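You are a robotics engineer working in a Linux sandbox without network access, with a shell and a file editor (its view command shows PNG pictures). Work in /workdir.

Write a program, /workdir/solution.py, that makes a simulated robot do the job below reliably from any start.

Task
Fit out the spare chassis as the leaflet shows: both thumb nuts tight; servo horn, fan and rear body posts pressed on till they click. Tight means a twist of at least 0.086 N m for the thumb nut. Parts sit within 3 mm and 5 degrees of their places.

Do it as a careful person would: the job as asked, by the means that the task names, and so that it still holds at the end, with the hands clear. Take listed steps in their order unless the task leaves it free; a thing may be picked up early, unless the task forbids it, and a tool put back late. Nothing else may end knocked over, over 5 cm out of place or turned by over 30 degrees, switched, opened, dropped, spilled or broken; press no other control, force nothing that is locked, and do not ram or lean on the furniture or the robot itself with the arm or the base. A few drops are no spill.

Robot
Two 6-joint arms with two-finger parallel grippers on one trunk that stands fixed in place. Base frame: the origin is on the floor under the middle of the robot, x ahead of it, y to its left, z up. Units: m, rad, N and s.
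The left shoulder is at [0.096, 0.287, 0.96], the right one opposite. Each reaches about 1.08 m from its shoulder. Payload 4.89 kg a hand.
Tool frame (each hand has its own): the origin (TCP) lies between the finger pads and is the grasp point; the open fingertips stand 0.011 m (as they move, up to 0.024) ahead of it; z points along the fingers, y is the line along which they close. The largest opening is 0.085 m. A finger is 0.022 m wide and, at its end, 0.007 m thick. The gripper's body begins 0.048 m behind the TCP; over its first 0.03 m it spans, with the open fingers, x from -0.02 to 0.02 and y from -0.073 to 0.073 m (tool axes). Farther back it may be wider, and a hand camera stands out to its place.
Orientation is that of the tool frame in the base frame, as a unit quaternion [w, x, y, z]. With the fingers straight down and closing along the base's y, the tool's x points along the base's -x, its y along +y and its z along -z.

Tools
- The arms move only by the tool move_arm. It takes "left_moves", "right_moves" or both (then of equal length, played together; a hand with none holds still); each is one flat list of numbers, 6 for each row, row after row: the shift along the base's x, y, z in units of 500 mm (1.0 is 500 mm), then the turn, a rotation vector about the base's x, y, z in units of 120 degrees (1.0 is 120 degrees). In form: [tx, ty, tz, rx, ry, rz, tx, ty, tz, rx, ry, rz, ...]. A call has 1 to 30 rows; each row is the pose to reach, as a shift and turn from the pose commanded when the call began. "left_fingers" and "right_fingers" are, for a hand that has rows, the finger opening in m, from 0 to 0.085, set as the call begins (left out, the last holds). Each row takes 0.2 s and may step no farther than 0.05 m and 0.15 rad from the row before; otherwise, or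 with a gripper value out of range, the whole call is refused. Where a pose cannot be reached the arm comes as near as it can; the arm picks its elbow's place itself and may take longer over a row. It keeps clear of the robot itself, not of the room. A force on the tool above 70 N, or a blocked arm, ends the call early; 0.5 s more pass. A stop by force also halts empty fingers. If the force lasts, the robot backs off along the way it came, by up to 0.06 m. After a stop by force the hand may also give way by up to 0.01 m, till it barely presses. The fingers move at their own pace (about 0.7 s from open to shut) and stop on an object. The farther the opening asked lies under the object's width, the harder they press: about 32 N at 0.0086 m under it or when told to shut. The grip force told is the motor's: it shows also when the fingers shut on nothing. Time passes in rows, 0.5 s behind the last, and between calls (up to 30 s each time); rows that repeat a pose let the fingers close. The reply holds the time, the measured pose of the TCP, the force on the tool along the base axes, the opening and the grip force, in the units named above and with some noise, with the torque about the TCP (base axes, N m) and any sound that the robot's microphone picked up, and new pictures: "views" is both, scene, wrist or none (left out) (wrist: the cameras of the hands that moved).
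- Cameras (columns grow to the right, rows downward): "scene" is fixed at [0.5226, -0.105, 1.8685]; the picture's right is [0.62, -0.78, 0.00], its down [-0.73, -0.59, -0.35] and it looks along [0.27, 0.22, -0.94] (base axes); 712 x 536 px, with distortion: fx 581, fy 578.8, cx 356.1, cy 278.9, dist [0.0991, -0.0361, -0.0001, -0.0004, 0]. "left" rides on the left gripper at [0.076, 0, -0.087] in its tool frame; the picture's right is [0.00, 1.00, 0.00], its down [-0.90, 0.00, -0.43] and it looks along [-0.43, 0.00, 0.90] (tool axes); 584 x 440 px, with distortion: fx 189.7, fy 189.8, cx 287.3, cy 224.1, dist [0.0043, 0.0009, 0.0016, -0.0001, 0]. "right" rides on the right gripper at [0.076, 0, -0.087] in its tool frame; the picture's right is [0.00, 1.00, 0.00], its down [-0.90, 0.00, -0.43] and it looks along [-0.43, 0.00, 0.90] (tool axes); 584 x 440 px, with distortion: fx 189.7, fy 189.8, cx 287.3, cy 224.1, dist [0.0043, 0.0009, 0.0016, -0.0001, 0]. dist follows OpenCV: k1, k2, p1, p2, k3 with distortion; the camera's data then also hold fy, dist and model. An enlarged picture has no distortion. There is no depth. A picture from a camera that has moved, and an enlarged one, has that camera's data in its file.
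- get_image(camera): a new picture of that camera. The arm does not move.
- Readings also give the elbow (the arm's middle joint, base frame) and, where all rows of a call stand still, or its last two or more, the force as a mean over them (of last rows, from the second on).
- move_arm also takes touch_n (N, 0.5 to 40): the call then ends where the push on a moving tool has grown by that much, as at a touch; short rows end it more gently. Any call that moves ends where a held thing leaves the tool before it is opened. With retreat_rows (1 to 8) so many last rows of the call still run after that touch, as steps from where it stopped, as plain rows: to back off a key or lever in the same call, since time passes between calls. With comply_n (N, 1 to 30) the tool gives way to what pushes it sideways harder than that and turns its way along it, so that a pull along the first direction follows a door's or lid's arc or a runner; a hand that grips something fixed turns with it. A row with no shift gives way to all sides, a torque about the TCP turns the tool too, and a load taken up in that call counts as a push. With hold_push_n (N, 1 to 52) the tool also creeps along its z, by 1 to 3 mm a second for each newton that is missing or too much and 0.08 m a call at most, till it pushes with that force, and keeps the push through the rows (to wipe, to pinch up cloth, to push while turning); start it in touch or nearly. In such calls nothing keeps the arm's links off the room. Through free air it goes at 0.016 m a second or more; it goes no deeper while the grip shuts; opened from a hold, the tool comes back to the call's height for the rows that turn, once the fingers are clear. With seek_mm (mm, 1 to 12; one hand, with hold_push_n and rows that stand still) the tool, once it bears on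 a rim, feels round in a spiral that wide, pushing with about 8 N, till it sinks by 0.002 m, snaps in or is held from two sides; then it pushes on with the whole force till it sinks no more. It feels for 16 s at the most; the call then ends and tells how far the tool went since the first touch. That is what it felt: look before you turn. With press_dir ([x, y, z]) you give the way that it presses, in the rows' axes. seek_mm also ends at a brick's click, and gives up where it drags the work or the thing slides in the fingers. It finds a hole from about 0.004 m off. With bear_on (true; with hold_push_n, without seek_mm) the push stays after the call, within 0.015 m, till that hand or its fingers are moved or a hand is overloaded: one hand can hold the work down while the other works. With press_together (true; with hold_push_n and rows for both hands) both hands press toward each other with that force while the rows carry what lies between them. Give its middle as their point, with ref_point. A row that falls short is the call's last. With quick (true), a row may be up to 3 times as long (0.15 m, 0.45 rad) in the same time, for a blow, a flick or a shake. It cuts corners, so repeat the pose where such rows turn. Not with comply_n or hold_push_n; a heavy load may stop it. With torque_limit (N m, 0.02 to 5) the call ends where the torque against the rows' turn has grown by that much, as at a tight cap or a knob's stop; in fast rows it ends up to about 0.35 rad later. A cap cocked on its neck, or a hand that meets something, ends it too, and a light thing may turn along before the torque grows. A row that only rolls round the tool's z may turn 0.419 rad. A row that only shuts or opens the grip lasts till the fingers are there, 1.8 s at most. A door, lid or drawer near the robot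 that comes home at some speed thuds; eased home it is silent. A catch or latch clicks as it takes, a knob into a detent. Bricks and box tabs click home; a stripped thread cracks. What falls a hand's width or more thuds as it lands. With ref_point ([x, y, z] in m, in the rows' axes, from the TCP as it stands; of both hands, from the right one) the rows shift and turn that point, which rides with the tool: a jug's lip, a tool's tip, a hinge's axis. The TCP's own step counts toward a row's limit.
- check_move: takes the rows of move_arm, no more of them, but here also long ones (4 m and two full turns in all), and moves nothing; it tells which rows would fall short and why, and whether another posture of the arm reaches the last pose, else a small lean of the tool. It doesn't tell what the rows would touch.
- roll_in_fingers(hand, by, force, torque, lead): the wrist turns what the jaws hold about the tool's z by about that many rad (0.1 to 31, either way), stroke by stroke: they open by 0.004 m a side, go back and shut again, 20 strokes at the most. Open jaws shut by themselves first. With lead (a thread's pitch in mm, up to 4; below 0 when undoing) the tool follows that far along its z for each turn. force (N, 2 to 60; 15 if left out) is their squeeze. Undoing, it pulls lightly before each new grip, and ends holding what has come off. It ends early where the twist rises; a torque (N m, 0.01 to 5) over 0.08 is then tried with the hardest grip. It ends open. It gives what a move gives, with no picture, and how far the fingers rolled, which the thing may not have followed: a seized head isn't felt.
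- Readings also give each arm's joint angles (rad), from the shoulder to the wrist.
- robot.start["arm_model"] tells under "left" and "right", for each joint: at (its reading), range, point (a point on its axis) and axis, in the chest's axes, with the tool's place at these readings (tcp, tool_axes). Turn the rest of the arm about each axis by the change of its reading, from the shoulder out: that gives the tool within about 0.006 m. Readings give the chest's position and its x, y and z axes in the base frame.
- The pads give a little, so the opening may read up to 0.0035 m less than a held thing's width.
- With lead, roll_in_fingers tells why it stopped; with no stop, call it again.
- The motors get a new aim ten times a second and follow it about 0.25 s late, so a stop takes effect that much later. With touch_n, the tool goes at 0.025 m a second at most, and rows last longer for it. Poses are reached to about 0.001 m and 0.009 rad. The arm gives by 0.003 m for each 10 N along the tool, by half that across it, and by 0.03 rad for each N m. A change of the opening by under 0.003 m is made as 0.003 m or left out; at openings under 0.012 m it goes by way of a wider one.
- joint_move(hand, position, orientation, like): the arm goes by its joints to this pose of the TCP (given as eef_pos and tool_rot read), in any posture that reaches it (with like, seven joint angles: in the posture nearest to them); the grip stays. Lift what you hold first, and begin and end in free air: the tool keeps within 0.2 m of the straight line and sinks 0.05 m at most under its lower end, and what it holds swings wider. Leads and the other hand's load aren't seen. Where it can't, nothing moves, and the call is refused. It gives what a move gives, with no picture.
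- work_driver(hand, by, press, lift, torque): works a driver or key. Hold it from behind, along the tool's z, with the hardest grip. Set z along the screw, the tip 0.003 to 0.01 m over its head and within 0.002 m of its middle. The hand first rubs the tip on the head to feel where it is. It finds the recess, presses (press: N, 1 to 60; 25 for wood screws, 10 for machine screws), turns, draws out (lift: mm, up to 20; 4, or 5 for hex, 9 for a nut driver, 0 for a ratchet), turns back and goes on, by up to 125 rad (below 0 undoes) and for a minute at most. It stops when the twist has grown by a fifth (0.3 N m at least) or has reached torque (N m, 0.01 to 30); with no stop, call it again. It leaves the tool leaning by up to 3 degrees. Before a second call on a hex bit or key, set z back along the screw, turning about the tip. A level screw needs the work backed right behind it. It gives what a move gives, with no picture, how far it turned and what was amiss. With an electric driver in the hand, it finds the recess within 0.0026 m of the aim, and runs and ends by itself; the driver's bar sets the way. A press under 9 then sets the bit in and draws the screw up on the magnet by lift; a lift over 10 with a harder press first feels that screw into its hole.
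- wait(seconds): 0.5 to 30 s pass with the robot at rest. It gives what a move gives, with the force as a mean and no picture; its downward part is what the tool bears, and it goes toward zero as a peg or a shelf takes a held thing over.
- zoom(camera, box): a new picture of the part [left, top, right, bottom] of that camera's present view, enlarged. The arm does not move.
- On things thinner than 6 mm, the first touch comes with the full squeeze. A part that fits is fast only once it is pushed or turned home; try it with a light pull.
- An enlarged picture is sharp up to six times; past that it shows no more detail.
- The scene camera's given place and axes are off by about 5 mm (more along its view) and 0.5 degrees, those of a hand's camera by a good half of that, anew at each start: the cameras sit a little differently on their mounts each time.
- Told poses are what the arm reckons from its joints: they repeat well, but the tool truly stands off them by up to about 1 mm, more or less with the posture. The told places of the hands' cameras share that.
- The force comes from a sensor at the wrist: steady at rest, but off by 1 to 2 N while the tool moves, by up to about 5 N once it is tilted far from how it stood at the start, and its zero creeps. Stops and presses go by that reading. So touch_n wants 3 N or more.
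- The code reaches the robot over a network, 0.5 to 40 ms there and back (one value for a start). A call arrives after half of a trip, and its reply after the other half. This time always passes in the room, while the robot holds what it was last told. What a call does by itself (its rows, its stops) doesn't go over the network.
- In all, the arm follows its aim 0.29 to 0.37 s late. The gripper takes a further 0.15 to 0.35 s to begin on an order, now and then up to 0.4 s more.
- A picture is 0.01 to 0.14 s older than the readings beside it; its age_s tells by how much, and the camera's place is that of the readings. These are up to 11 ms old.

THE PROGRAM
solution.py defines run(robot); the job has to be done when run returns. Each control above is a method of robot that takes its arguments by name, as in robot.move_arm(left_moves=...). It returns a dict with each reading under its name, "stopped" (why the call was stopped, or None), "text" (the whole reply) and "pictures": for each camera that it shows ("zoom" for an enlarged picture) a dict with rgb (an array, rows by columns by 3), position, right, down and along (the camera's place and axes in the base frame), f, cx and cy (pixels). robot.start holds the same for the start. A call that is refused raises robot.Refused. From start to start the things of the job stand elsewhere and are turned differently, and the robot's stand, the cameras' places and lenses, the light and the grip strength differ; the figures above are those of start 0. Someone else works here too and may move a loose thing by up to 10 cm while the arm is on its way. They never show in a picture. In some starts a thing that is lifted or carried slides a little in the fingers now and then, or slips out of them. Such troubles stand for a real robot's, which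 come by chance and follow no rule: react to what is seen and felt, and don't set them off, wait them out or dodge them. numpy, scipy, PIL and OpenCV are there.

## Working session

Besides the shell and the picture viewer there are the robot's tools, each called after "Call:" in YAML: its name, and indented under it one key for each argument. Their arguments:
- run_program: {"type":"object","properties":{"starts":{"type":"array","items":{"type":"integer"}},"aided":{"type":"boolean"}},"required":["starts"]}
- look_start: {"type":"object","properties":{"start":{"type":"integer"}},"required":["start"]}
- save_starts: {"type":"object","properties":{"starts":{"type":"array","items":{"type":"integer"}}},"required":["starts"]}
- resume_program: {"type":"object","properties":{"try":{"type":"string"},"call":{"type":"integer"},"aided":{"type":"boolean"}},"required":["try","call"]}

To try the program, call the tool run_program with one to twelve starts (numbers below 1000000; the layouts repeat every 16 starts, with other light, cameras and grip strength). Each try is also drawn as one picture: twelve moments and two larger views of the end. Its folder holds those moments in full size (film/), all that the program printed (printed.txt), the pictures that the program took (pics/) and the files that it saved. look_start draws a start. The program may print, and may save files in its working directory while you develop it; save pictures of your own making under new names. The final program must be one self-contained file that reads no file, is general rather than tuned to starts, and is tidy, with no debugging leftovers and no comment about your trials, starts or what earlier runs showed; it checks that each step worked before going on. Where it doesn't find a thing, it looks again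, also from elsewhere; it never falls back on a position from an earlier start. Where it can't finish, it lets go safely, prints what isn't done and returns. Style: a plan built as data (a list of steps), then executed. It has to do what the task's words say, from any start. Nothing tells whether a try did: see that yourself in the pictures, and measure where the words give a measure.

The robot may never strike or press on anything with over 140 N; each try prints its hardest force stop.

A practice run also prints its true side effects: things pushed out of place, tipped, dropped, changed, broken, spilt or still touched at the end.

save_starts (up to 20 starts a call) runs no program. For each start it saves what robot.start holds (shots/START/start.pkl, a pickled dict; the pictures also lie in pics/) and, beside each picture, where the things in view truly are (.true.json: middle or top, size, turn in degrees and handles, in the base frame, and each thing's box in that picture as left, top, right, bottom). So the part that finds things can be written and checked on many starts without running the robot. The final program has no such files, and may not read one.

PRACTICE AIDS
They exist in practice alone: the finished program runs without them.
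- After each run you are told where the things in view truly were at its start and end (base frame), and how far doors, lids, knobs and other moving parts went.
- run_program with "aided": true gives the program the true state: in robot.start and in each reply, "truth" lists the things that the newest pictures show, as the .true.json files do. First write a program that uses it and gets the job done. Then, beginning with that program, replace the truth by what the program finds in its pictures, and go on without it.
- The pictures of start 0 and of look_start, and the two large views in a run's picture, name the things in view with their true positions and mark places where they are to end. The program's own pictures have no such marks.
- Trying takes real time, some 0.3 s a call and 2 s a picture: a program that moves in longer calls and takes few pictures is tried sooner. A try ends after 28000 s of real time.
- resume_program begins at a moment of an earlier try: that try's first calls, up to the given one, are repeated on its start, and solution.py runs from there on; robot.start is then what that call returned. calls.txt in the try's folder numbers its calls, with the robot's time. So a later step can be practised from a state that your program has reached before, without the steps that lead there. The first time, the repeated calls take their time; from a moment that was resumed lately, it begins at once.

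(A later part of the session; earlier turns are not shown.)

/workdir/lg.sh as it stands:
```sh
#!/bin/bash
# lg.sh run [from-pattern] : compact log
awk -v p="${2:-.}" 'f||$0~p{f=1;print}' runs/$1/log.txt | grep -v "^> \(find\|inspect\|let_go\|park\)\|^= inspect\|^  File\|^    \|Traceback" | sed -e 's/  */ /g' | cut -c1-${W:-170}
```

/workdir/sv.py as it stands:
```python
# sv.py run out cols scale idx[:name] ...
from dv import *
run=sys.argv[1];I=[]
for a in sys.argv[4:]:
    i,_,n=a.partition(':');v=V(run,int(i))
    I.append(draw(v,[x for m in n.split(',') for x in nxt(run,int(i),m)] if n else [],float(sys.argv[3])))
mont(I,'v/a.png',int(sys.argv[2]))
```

Call:
run_program:
  starts: [16]
  aided: true

```text
start 16: the program ran to its end; ended at 268 s after 91 calls; force stops 0; side effects: sc foam is still touched; picture: runs/019_start16/film.png
truly, at the start (base frame, m): spare chassis middle [0.712, 0.206, 0.776], turned -76.0 degrees; saddle pack middle [0.904, -0.254, 0.751], turned 92.0 degrees; saddle pack middle [0.834, -0.181, 0.751], turned 89.0 degrees; battery strap middle [0.767, -0.035, 0.762], turned -1.0 degrees; steering servo middle [0.819, 0.563, 0.76], turned -142.0 degrees; radio receiver middle [0.899, 0.199, 0.748], turned -107.0 degrees; speed control middle [0.984, 0.419, 0.75], turned 82.0 degrees; foam bumper middle [1.033, 0.528, 0.751], turned -138.0 degrees; bumper plate middle [0.711, 0.556, 0.746], turned -98.0 degrees; thumb nut middle [0.754, -0.07, 0.76], turned -90.0 degrees; body post middle [0.842, -0.07, 0.779], turned -90.0 degrees; thumb nut middle [0.798, -0.07, 0.76], turned -90.0 degrees; body post middle [0.886, -0.07, 0.779], turned -90.0 degrees; servo horn middle [0.745, 0.46, 0.761], turned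 -90.0 degrees; cooling fan middle [0.896, -0.137, 0.746], turned 62.0 degrees
truly, at the end (base frame, m): spare chassis middle [0.712, 0.21, 0.776], turned -77.0 degrees; saddle pack middle [0.904, -0.254, 0.751], turned 92.0 degrees; saddle pack middle [0.834, -0.181, 0.751], turned 89.0 degrees; battery strap middle [0.67, 0.184, 0.771], turned -77.0 degrees; steering servo middle [0.819, 0.563, 0.76], turned -142.0 degrees; radio receiver middle [0.899, 0.199, 0.748], turned -107.0 degrees; speed control middle [0.984, 0.419, 0.75], turned 82.0 degrees; foam bumper middle [1.033, 0.528, 0.751], turned -137.0 degrees; bumper plate middle [0.711, 0.556, 0.746], turned -98.0 degrees; thumb nut middle [0.754, -0.07, 0.76], turned -90.0 degrees; body post middle [0.842, -0.07, 0.779], turned -90.0 degrees; thumb nut middle [0.651, 0.262, 0.777], turned 73.0 degrees; body post middle [0.886, -0.07, 0.779], turned -90.0 degrees; servo horn middle [0.745, 0.46, 0.761], turned -90.0 degrees; cooling fan middle [0.896, -0.137, 0.746], turned 62.0 degrees; leaflet middle [1.113, 0.166, 0.873], turned -88.0 degrees
486, in pick
    raise Trouble(f"the fingers did not close on the {part.kind.name}")
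<run_path>.Trouble: the fingers did not close on the foam bumper

real 526 cpu 87 robot 268 calls 91
```

```bash
cd /workdir; W=420 ./lg.sh 019_start16 "line_up" | grep -v "view\|move [0-9]* \(finge=[0-9.]* \)\?->" | head -70
```

```text
> line_up battery strap left c0.7 lean 0/0 w12/24/20 battery strap
 held battery strap share 0.82 d[-0.23 0.13 -0.03] r[-0.01 -0.44 -0.42]
 fit fit_chassis chassis share 0.87 d[ 0.69 0.86 -0.26] r[ 0.02 0.01 -0.04] -> [715.2 189.4 739.7] T0.0 y-75.9
 held battery strap share 0.80 d[ 0.06 0.02 -0.03] r[-0.01 -0.18 0.01]
 fit fit_chassis chassis share 0.85 d[-0.13 -0.2 0.04] r[ 0. -0.01 -0.01] -> [715.1 189.2 739.8] T0.0 y-75.9
= line_up battery strap left c0.7 lean 0/0 w12/24/20 battery strap -> [0. 0. 0.] T0.0 y0.0 
> rest left battery strap battery strap
 left 20.1
 #45 110s move 8 touch=4.0 -> [670. 177.7 794. ] L1 F[-0.2 -0.1 1.2] Mz0.00 w12.1 g29 TOUCH 
 fit fit battery strap share 0.93 d[0.11 0.18 0.48] r[ 0.13 -0.62 -0.19] -> [670.1 178. 766.3] T0.6 y-76.1
STATE 8 call 49
> fit front thumb nut
= locate thumb nut [797.1 -71.1 755. ] T0.0 y-20.8 0.012 -> 0.967 [797.7 -70.8 754.5] T2.8 y-8.2 
= route thumb nut front thumb nut -> left c1.0 lean 3/0 w16/28/24 True 
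> pick thumb nut left c1.0 lean 3/0 w16/28/24
 fit pick thumb nut share 0.85 d[-0.07 -0.17 -0.01] r[ 0.01 -0.02 0.14] -> [797.6 -71. 754.5] T2.8 y-23.1
 #60 130s move 8 touch=4 -> [796.9 -70.5 781.7] L3 F[-0.8 0.2 -0.3] Mz0.02 w28.4 g0 
> line_up thumb nut left c1.0 lean 3/0 w16/28/24 front thumb nut
 held thumb nut share 0.91 d[ 0.29 -0.09 0.02] r[-0.01 -0.02 0. ]
 fit fit_chassis chassis share 0.86 d[ 0.73 -0.32 -0.2 ] r[-0.02 0.03 0.2 ] -> [715.9 188.8 739.6] T0.0 y-75.7
 held thumb nut share 0.81 d[-0.01 -0.08 0. ] r[-0.01 -0.03 -0. ]
 fit fit_chassis chassis share 0.86 d[-0.49 -0.09 0.15] r[-0. -0.01 -0.03] -> [715.4 188.8 739.7] T0.0 y-75.8
= line_up thumb nut left c1.0 lean 3/0 w16/28/24 front thumb nut -> [0. 0. 0.] T0.0 y15.0 
> screw left thumb nut front thumb nut
 left 17.2
 #70 144s move 7 touch=4.0 -> [650.5 255.1 800.6] L1 F[ 0.3 -0.4 0.9] Mz0.01 w15.7 g29 TOUCH 
 #71 150s roll by=1.0 lead=0.7 torqu=0.12 -> [649.8 255.5 800.4] L1 F[-0.3 0.4 0.4] Mz0.00 w24.8 g0 fingers rolled: 0.995 | strokes: 1 
 #72 174s roll by=3.0 lead=0.7 torqu=0.12 -> [650. 255.8 801. ] L1 F[-0.3 0.6 0.5] Mz-0.02 w24.5 g0 fingers rolled: 3.002 | strokes: 3 
 #73 237s roll by=6.0 lead=0.7 torqu=0.12 -> [650. 260.6 806.4] L0 F[0.4 0.7 0.5] Mz0.00 w0.0 g28 the grip shut on nothing fingers rolled: 4.904 | strokes: 4 | stopped: the grip shut on nothing 
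 #74 239s roll by=31 lead=0.7 torqu=0.12 -> [650. 260.6 806.4] L0 F[0.6 0.8 0.5] Mz0.01 w0.0 g27 the jaws are shut, and hold nothing fingers rolled: 0.0 | strokes: 0 | stopped: the jaws are shut, and hold nothing 
 #75 241s roll by=31 lead=0.7 torqu=0.12 -> [650. 260.6 806.4] L0 F[0.4 0.5 0.3] Mz0.01 w0.0 g28 the jaws are shut, and hold nothing fingers rolled: 0.0 | strokes: 0 | stopped: the jaws are shut, and hold nothing 
 fit fit thumb nut share 0.50 d[ 0.75 -0.43 0.13] r[ 0.02 -0.01 0.02] -> [651.1 255.5 768.4] T0.0 y-60.7
STATE 10 call 79
> fit foam bumper
= locate foam bumper [1030.8 526.6 740. ] T0.0 y-137.8 0.012 -> 1.04 [1032. 527.3 739.8] T0.0 y-137.5 
= route foam bumper foam bumper -> left c2.5 lean 37/38 w42/54/50 False [3s]
> pick foam bumper left c2.5 lean 37/38 w42/54/50
 fit pick foam bumper share 0.94 d[-0.04 0.22 -0.27] r[0.03 0.07 0.01] -> [1032. 527.5 739.5] T0.1 y-137.5
 #90 266s move 8 touch=4 -> [1028.2 532.1 764.8] L37 F[-3.4 1. -2.3] Mz0.16 w54.4 g0 
! pick the fingers did not close on the foam bumper
! fit the fingers did not close on the foam bumper
<run_path>.Trouble: the fingers did not close on the foam bumper
```

```bash
cd /workdir && W=200 ./lg.sh 019_start16 "screw" | grep  "#\(7[5-9]\|9[01]\)"; grep "#6[4-9]" runs/019_start16/log.txt; ls runs/019_start16/film runs/019_start16/views; python3 sv.py 019_start16 2 1.2 12:strap 16 17 18:nut 21:bumper
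```

```text
 #75 241s roll by=31 lead=0.7 torqu=0.12 -> [650. 260.6 806.4] L0 F[0.4 0.5 0.3] Mz0.01 w0.0 g28 the jaws are shut, and hold nothing fingers rolled: 0.0 | strokes: 0 | stopped: the jaws are shut, and 
 #76 243s move 4 finge=0.024 -> [650. 260.6 806.4] L0 F[ 0.2 0.3 -0.9] Mz0.00 w23.9 g0 
 #77 244s move 3 -> [650. 260.3 841.2] L0 F[-0.5 0. -0.4] Mz-0.01 w23.9 g0 
 #90 266s move 8 touch=4 -> [1028.2 532.1 764.8] L37 F[-3.4 1. -2.3] Mz0.16 w54.4 g0 
 #91 268s move 4 finge=0.033 -> [1028.1 532.2 765. ] L37 F[-2.7 1.3 -1.4] Mz0.11 w35.3 g6 
  #66 139s move 1 -> [651.2 255.  812.6] L0 F[-0.2 -0.4  0.4] Mz0.00 w16.0 g29   
  #69 142s move 1 -> [650.9 255.2 812.7] L1 F[ 0.2 -0.8  0. ] Mz0.00 w16.0 g29   
runs/019_start16/film:
00_0s.png
01_12s.png
02_23s.png
03_28s.png
04_90s.png
05_102s.png
06_118s.png
07_134s.png
08_150s.png
09_174s.png
10_251s.png
11_268s.png

runs/019_start16/views:
000.pkl
001.pkl
002.pkl
003.pkl
004.pkl
005.pkl
006.pkl
007.pkl
008.pkl
009.pkl
010.pkl
011.pkl
012.pkl
013.pkl
014.pkl
015.pkl
016.pkl
017.pkl
018.pkl
019.pkl
020.pkl
021.pkl
```

View /workdir/v/a.png

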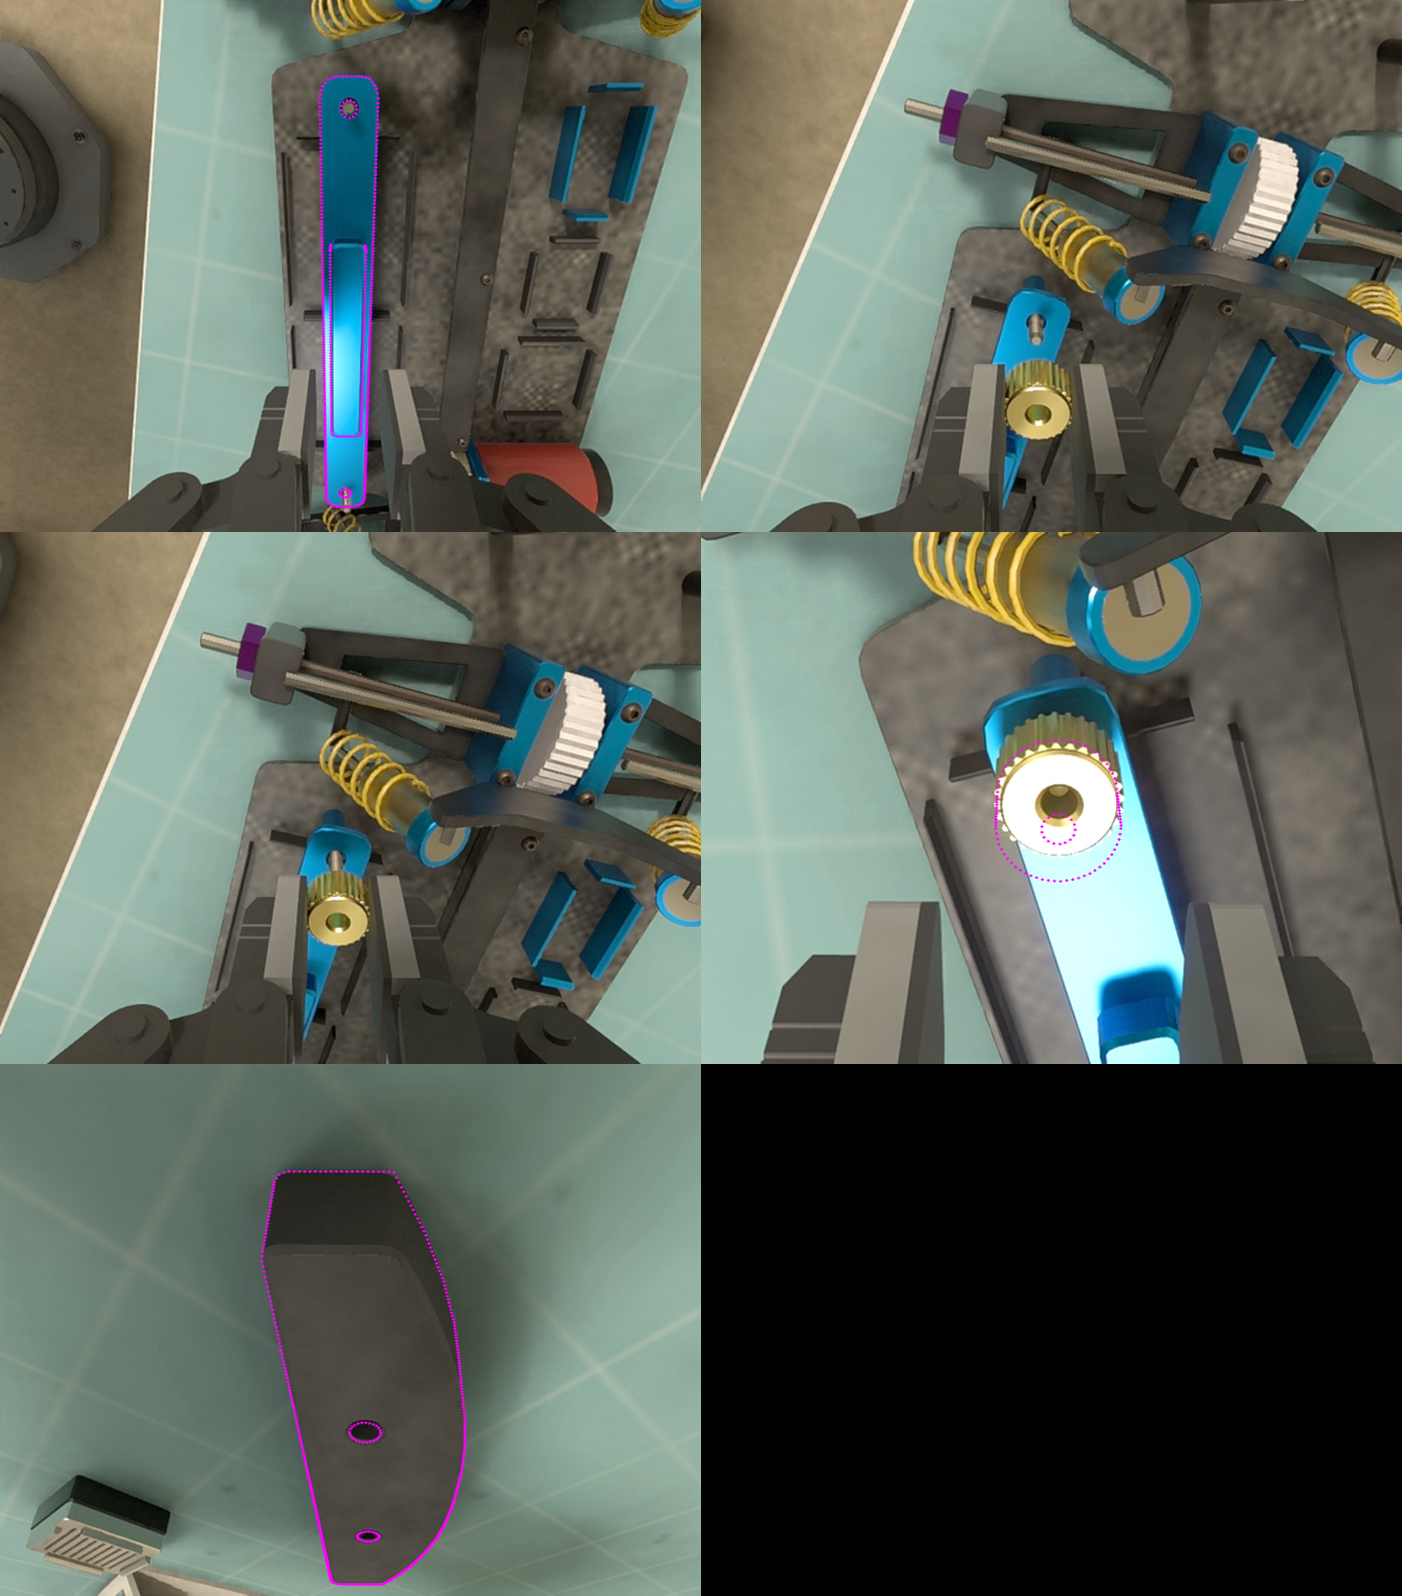

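```bash
cd /workdir && ls && wc -l src/*.py dev.py && cat build.sh lg.sh
```

```text
an.py
ba.py
build.sh
cal.py
chfit.pkl
chfit2.pkl
col.pkl
core.py
d1.py
d2.py
d3.py
d4.py
d5.py
dev.py
devlib.py
dims.py
dv.py
ex.py
ex2.py
f1.py
f2.py
fd.py
lg.sh
mont.py
o.py
pics
runs
shots
solution.py
src
start0
sv.py
t1.py
t2.py
t3.py
t4.py
t5.py
t6.py
t7.py
t8.py
v
vis0.py
  177 src/10_geo.py
  210 src/20_models.py
  178 src/30_view.py
  199 src/35_find.py
  150 src/40_arm.py
  243 src/50_plan.py
  165 src/60_bench.py
  250 src/70_job.py
  104 dev.py
 1676 total
#!/bin/bash
# build.sh [extra dev files]
cd /workdir; cat src/*.py > core.py; cat core.py "$@" > solution.py; python3 -c "import ast;ast.parse(open('solution.py').read())"
#!/bin/bash
# lg.sh run [from-pattern] : compact log
awk -v p="${2:-.}" 'f||$0~p{f=1;print}' runs/$1/log.txt | grep -v "^> \(find\|inspect\|let_go\|park\)\|^= inspect\|^  File\|^    \|Traceback" | sed -e 's/  */ /g' | cut -c1-${W:-170}
```

```bash
cd /workdir && cat src/00*.py src/10_geo.py src/20_models.py
```

```text
"""Fits out the spare chassis as its leaflet shows.

Things are found by matching solid models to the pictures of the hand cameras. Each step of
PLAN picks one part, carries it to its place on the chassis, seats it and checks the result.
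Models are written in millimetres; everything else is in metres, radians and newtons.
"""
from dataclasses import dataclass, field
from functools import cached_property, lru_cache

import cv2
import numpy as np
from scipy.spatial import ConvexHull
from scipy.spatial.transform import Rotation

MM = 0.001
DEG = np.pi / 180
UP = np.array([0.0, 0.0, 1.0])
TABLE = 0.74


class Trouble(Exception):
    """Something did not go as intended; the step is looked at again."""


# ---------------------------------------------------------------------------- poses and solids

def make_pose(position=(0, 0, 0), rotation=np.eye(3)):
    pose = np.eye(4)
    pose[:3, :3], pose[:3, 3] = rotation, position
    return pose


def turn(vector):
    return Rotation.from_rotvec(vector).as_matrix()


def turn_vector(rotation):
    return Rotation.from_matrix(rotation[..., :3, :3]).as_rotvec()


def spin(angle):
    return turn(UP * angle)


def apply(pose, points):
    return points @ pose[:3, :3].T + pose[:3, 3]


def inverse(pose):
    return make_pose(-pose[:3, :3].T @ pose[:3, 3], pose[:3, :3].T)


def shifted(pose, shift):
    return make_pose(pose[:3, 3] + shift, pose[:3, :3])


def raised(pose, height):
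    return shifted(pose, UP * height)


def unit(vectors):
    return vectors / np.maximum(np.linalg.norm(vectors, axis=-1, keepdims=True), 1e-12)


def swing(start, end):
    """The smallest rotation that takes one unit vector to another."""
    axis = np.cross(start, end)
    axis = unit(axis) if axis.any() else unit(np.cross(start, [0.6, 0.8, 0.01]))
    return turn(axis * np.arccos(np.clip(np.dot(start, end), -1, 1)))


def tilt_of(pose):
    return np.arccos(np.clip(pose[2, 2], -1, 1))


def levelled(pose, height):
    return make_pose((*pose[:2, 3], height), swing(pose[:3, 2], UP) @ pose[:3, :3])


def difference(first, second):
    """Distance and angle between two poses."""
    return (np.linalg.norm(first[:3, 3] - second[:3, 3]),
            np.linalg.norm(turn_vector(first[:3, :3] @ second[:3, :3].T)))


def circle(diameter, x=0, y=0, corners=24):
    angles = np.arange(corners) * 2 * np.pi / corners
    return np.c_[x + diameter / 2 * np.cos(angles), y + diameter / 2 * np.sin(angles)]


def rect(length, width, radius=0.01, x=0, y=0):
    arcs = []
    for quarter, (sx, sy) in enumerate(((1, 1), (-1, 1), (-1, -1), (1, -1))):
        angles = (90 * quarter + np.array([0, 30, 60, 90])) * DEG
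        arcs.append(np.c_[x + sx * (length / 2 - radius) + radius * np.cos(angles),
                          y + sy * (width / 2 - radius) + radius * np.sin(angles)])
    return np.concatenate(arcs)


def mirrored(half):
    return np.r_[half, np.multiply(half, [1, -1])]


def flat(outline, z):
    return np.c_[outline, np.full(len(outline), z)]


def prism(outline, bottom, top, bevel=0.0):
    outline = np.asarray(outline, float)
    if not bevel:
        return np.r_[flat(outline, bottom), flat(outline, top)]
    middle, half = (outline.max(0) + outline.min(0)) / 2, np.ptp(outline, axis=0) / 2
    inset = middle + (outline - middle) * (1 - bevel / half)
    return np.r_[flat(inset, bottom), flat(outline, bottom + bevel),
                 flat(outline, top - bevel), flat(inset, top)]


def along_y(corners):
    """A prism whose outline is in x and z."""
    return corners[:, [0, 2, 1]]


def along_x(corners):
    """A prism whose outline is in y and z."""
    return corners[:, [2, 0, 1]]


def rod(start, end, diameter):
    span = np.subtract(end, start)
    upright = prism(circle(diameter, corners=12), 0, np.linalg.norm(span))
    return upright @ swing(UP, unit(span)).T + start


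class Solid:
    """A convex piece of a model; one without thickness is a mark on an upward face.

    Only the outlines of exact pieces are matched to edges in pictures. A tint merely colours
    a part of another piece.
    """

    def __init__(self, colour, corners_mm, exact=True, tint=False):
        self.colour, self.exact = colour, exact and not tint
        self.corners = np.asarray(corners_mm, float) * MM
        self.is_mark = np.ptp(self.corners[:, 2]) == 0
        self.has_body = not (self.is_mark or tint)

    @cached_property
    def planes(self):
        planes = ConvexHull(self.corners).equations
        return planes[np.unique(planes.round(6), axis=0, return_index=True)[1]]

    def contains(self, points, margin=0.0):
        return (points @ self.planes[:, :3].T + self.planes[:, 3] < margin).all(1)

    def hides(self, points, eye, margin):
        """Which points have this solid between them and the eye."""
        near = points @ self.planes[:, :3].T + self.planes[:, 3] - margin
        far = self.planes[:, :3] @ eye + self.planes[:, 3] - margin
        crossing = near / np.where(near == far, 1, near - far)
        enters = np.where((near > 0) & (far <= 0), crossing, 0).max(1)
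        leaves = np.where((near <= 0) & (far > 0), crossing, 1).min(1)
        return (enters < leaves) & ~((near > 0) & (far > 0)).any(1)

    def surface(self, spacing):
        """Points all over the surface, about this far apart."""
        points = []
        for a, b, c in self.corners[ConvexHull(self.corners).simplices]:
            count = int(max(map(np.linalg.norm, (b - a, c - a, c - b))) / spacing * 2) + 2
            u, v = np.mgrid[0:1:count * 1j, 0:1:count * 1j].reshape(2, -1, 1)
            points.append((a + u * (b - a) + v * (c - a))[(u + v)[:, 0] < 1.001])
        points = np.concatenate([self.corners] + points)
        return points[np.unique((points / spacing).round(), axis=0, return_index=True)[1]]


def rough(colour, corners_mm):
    return Solid(colour, corners_mm, exact=False)


# ---------------------------------------------------------------------------- models
# A part's origin is under its middle. The chassis has x to the rear and y to the motor's side.

BOTH = (1, -1)


def servo_model():
    body = rect(40, 20, 1.4)
    return [Solid("black", prism(body, 0, 33.8, 0.8)), Solid("red", prism(body, 12, 23), tint=True),
            Solid("black", prism(body, 23, 33.4), tint=True), Solid("black", prism(rect(53.8, 17.9, 2), 25, 27.3, 0.4)),
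            Solid("black", prism(circle(14.6, -10), 33, 36, 0.4)), Solid("gold", prism(circle(5.9, -10), 35, 41, 0.7))]


def horn_model():
    return [Solid("purple", prism(circle(15), 0, 11, 0.6)),
            Solid("purple", prism(np.r_[circle(11.4), circle(6.6, 0, -21.7)], 6, 10, 0.4)),
            rough("steel", prism(circle(5.6), 10.5, 12, 0.6)), rough("steel", prism(circle(4.6, 0, -21), 11, 15.8, 1.3))]


def control_model():
    sink = rect(37.2, 35.2, 2)
    ridges = [rect(2.4, 21.5, x=16.2 * s) for s in BOTH] + [rect(21.5, 2.4, y=16.2 * s) for s in BOTH]
    return ([Solid("black", prism(rect(38, 36, 2), 0, 11, 0.6)), rough("mirror", prism(sink, 11, 17.8)),
             Solid("steel", flat(sink, 17.8))] + [rough("steel", prism(ridge, 17, 21)) for ridge in ridges])


def receiver_model():
    return [Solid("green", prism(rect(34, 26, 1.8), 0, 17, 0.75))]


def fan_model():
    return [Solid("yellow", prism(rect(29.5, 29.5, 2.7), 0, 11.7, 0.4)), Solid("black", flat(circle(26.7), 11.7))]


def pack_model():
    cells = np.r_[circle(23.1, 23, 11.55), circle(23.1, -23, 11.55)]
    return [Solid("orange", along_y(prism(cells, -21.95, 21.95, 1.2))), Solid("white", flat(rect(44.4, 30.4), 23.1))]


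def ribbed_model(colour, outline, thickness, rib, hole, hole_x):
    return ([Solid(colour, prism(outline, 0, thickness, 0.4))]
            + [Solid("any", flat(circle(hole, hole_x * s), thickness)) for s in BOTH]
            + [Solid(colour, prism(rib, 1.2, 12, 0.9))])


def nut_model():
    return [Solid("gold", prism(circle(16), 0, 10.2, 0.5)), Solid("any", flat(circle(4.3), 10.2))]


def bumper_model():
    y = np.linspace(-74, 74, 15)
    outline = np.r_[np.c_[-21 + 20.4 * abs(y / 74) ** 2.41, y], rect(6, 148, 3, 18)]
    return [Solid("foam", prism(outline, 0, 22, 0.8))] + [Solid("black", flat(circle(7.5, 5, 28 * s), 22)) for s in BOTH]


def post_model():
    return [rough("any", prism(circle(6), -10, 0.1)), Solid("white", prism(circle(12.8), 0, 9.6, 0.3)),
            Solid("white", prism(circle(7.3), 1, 53.2, 1.4))]


def pocket_model(colour, x, y, length, width, end_wall, side_wall, height):
    walls = ([rect(1.6, end_wall, x=x + s * (length / 2 + 0.8), y=y) for s in BOTH]
             + [rect(side_wall, 1.6, x=x, y=y + s * (width / 2 + 0.8)) for s in BOTH])
    return [Solid(colour, prism(wall, 2, height, 0.3)) for wall in walls]


def axle_model(x, shock_x, shock_z, tower_x, tower_z):
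    solids = []
    for s in BOTH:
        foot, head = np.array([shock_x, 57 * s, shock_z - 43]), np.array([shock_x, 30 * s, shock_z])
        tower = [(0, 29), (18 * s, 29), (34 * s, tower_z), (28 * s, tower_z), (0, tower_z - 11)]
        solids += [rough("any", prism([(x - 18, 15 * s), (x + 18, 15 * s), (x + 8, 72 * s), (x - 8, 72 * s)], 5, 10)),
                   rough("any", rod((x, 12 * s, 20), (x, 70 * s, 20), 3.5)),
                   Solid("steel", rod((x, 70 * s, 20), (x, 93.8 * s, 20), 4)),
                   Solid("purple", along_y(prism(circle(13.3, x, 20, 6), *sorted((79.2 * s, 83.9 * s))))),
                   Solid("black", prism(rect(13.9, 10, 2, x, 74 * s), 4.5, 35.6, 1)),
                   Solid("blue", prism(rect(35.2, 7, 1, x, 11.5 * s), 2, 31.8, 1)),
                   Solid("steel", rod((x, 14.8 * s, 33.1), (x, 72 * s, 37.1), 3.1)),
                   rough("any", rod(foot, head, 14)),
                   rough("black", along_x(prism(tower, tower_x - 1.5, tower_x + 1.5)))]
    return solids + [Solid("white", along_y(prism(circle(32.3, x, 20), -5, 5)))]


def chassis_model():
    nose = mirrored([(-198.1, 33.9), (-191, 56.9), (-187.5, 60), (-163.5, 60), (-160.3, 58.1), (-150.6, 28)])
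    deck = mirrored([(-105.4, 27), (-94.7, 71), (-91.1, 74), (96.9, 74), (100.7, 71), (109.5, 27)])
    solids = [rough("black", prism(rect(320, 44), 0, 3)), Solid("carbon", prism(nose, 0, 3, 0.3)),
              Solid("carbon", prism(deck, 0, 3, 0.3)), Solid("carbon", prism(rect(40, 43.2, 3, 146.1), 0, 3, 0.3))]
    solids += pocket_model("blue", -66.1, 45, 41.8, 22.1, 11.7, 31.7, 15)
    solids += pocket_model("black", -15, 45, 35.7, 27.6, 17.9, 26.2, 6.8)
    solids += pocket_model("black", 32.2, 44.9, 39.6, 37.5, 27.6, 31.3, 6.8)
    for s in BOTH:
        solids += pocket_model("black", 36.3 * s, -46.6, 70, 46.5, 37, 60.3, 6.8)
        solids += [Solid("blue", prism(circle(7.4, 81.1 * s, -46.5), 2, 26, 0.4)),
                   Solid("steel", prism(circle(4, 81.1 * s, -46.5), 20, 37.9, 0.7))]
    solids += [Solid("black", prism(rect(164.4, 13.9, 2, -26.1), 26.2, 28.6, 0.3)),
               Solid("black", along_y(prism(circle(30.9, 80.1, 22.1, 32), 63, 72, 0.5))),
               Solid("red", along_y(prism(circle(36.1, 80.1, 22.1, 32), 14.1, 64, 0.5))),
               Solid("blue", prism(rect(39.6, 4.8, 1, 80.1, 11.5), 2, 40.7, 1)),
               rough("cream", along_y(prism(circle(42, 80, 29, 32), 2, 8.7)))]
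    solids += axle_model(-129.2, -112, 51, -119, 59) + axle_model(129.2, 105, 58, 112, 65)
    for s in BOTH:
        solids += [Solid("black", prism(rect(17.8, 21.6, 2, 156.2, 23 * s), 26.1, 32.2, 0.5)),
                   Solid("black", prism(circle(12.9, 158.2, 27 * s), 28, 44, 0.4)),
                   Solid("black", prism(circle(6, -174.1, 28 * s), 2, 72, 1.6))]
    return solids


def stand_model(plate, rests, pegs):
    return ([Solid("black", prism(plate, 0, 6, 0.4))] + [Solid("cream", prism(rest, 5, 16, 0.4)) for rest in rests]
            + [Solid("cream", prism(circle(diameter, x, y), 5, top, 0.3)) for diameter, x, y, top in pegs])


def fingertip(width):
    """How far the fingertips stand ahead of the TCP at this opening."""
    gap = width / MM
    return (np.sqrt(57.15 ** 2 - (gap / 2 - 5) ** 2) - 32.7 + 0.59 * (gap / 85) ** 2) * MM


PAD = np.array([(-10.93, -37.5), (10.93, -37.5)] + [(s * (5.93 + 5 * np.cos(angle)), 5 * np.sin(angle) - 5)
                                                   for s in BOTH for angle in np.linspace(0, 90, 5) * DEG])


@lru_cache(maxsize=64)
def finger_model(width):
    tip, gap = fingertip(width) / MM, width / MM / 2
    solids = []
    for s in BOTH:
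        def link(outline, breadth):
            return rough("any", along_x(prism(np.multiply(outline, [s, 1]), -breadth / 2, breadth / 2)))

        at = np.array([gap, tip])
        solids += [Solid("any", along_y(prism(PAD + [0, tip], *sorted((s * gap, s * (gap + 6.5)))))),
                   link(at + [(3, -7), (10, -7), (13.5, -11), (14.5, -36), (3, -36)], 16),
                   link(at + [(1.5, -40), (15, -36), (31, -46), (31, -57), (1.5, -50)], 28),
                   link(np.r_[circle(12, gap + 7.5, tip - 44.5, 8), circle(12, 13.2, -77.5, 8)], 39),
                   link(np.r_[circle(12, gap + 25.5, tip - 51, 8), [(64 + gap / 4, tip - 66), (60, -92), (20, -92)]], 28)]
    return solids


HAND_BODY = [rough("any", prism(rect(75, 76, 20), -100, -66)), rough("any", prism(circle(84), -200, -100)),
             rough("any", np.r_[prism(rect(36, 32, x=82), -116, -82), prism(rect(10, 16, x=38), -140, -124)])]


def turns_about_z(count):
    return [spin(2 * np.pi * step / count) for step in range(count)]


@dataclass(eq=False)
class Kind:
    """What a thing looks like and how it may be held.

    key is its most telling colour. Each grip is the direction that the fingers close along
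    and the block (middle, size, in mm) that they then bear on.
    """
    name: str
    model: list
    key: str
    symmetries: list
    grips: list = field(default_factory=list)

    @cached_property
    def corners(self):
        corners = np.concatenate([solid.corners for solid in self.model])
        return corners[ConvexHull(corners).vertices]

    @cached_property
    def size(self):
        return np.ptp(self.corners, axis=0)

    @cached_property
    def middle(self):
        return self.corners.min(0) + self.size / 2

    @property
    def radius(self):
        return np.linalg.norm(self.size) / 2


X, Y = 0, 1
ONE_WAY, TWO_WAY, FOUR_WAY, ROUND = map(turns_about_z, (1, 2, 4, 24))


def block_grips(middle, size, axes=(X, Y)):
    return [(axis, middle, size) for axis in axes]


CHASSIS = Kind("chassis", chassis_model(), "carbon", ONE_WAY)
WIDE_STAND = Kind("wide stand", stand_model(
    rect(199, 74, 3), [rect(8, 28, 0.5, 50 * s, 19.5) for s in BOTH],
    [(10.2, -66, -19.5, 15), (10.2, -22, -19.5, 15), (13.3, 22, -19.5, 17), (13.3, 66, -19.5, 17)]), "black", ONE_WAY)
NARROW_STAND = Kind("narrow stand", stand_model(
    rect(159, 54, 3), [rect(6, 34, 0.5, x) for x in (14, 46)], [(11.2, -46.5, 0, 16)]), "black", ONE_WAY)
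SERVO = Kind("steering servo", servo_model(), "black", ONE_WAY,
             block_grips((0, 0, 17), (38, 20, 33), [Y]) + block_grips((0, 0, 26), (53.8, 16, 3), [X]))
HORN = Kind("servo horn", horn_model(), "purple", ONE_WAY, block_grips((0, 0, 5.5), (15, 3, 10), [X]))
CONTROL = Kind("speed control", control_model(), "steel", TWO_WAY, block_grips((0, 0, 9), (38, 36, 18)))
RECEIVER = Kind("receiver", receiver_model(), "green", TWO_WAY, block_grips((0, 0, 8.5), (34, 26, 17)))
FAN = Kind("fan", fan_model(), "yellow", FOUR_WAY, block_grips((0, 0, 5.85), (29.5, 29.5, 11.7), [Y]))
PACK = Kind("battery pack", pack_model(), "orange", TWO_WAY,
            block_grips((0, 0, 11.6), (60, 45, 23.2), [Y]) + block_grips((0, 0, 11.6), (69, 42, 5), [X]))
STRAP = Kind("battery strap", ribbed_model("blue", rect(180, 18, 5.5), 2.4, rect(80, 12, 2), 5, 81), "blue", TWO_WAY,
             block_grips((0, 0, 7.2), (78, 12, 9.6), [Y]))
NUT = Kind("thumb nut", nut_model(), "gold", ROUND, block_grips((0, 0, 5.1), (3, 16, 10), [Y]))
BUMPER = Kind("foam bumper", bumper_model(), "foam", ONE_WAY, block_grips((0, 0, 11), (42, 30, 22), [X]))
PLATE = Kind("bumper plate", ribbed_model("red", rect(78, 22, 5.3), 2.5, rect(31.6, 12, 2), 7.5, 28), "red", TWO_WAY,
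             block_grips((0, 0, 7.25), (31.6, 12, 9.5)))
POST = Kind("body post", post_model(), "white", ROUND, block_grips((0, 0, 31), (3, 7.3, 42), [Y]))
cat: 'src/00*.py': No such file or directory
```

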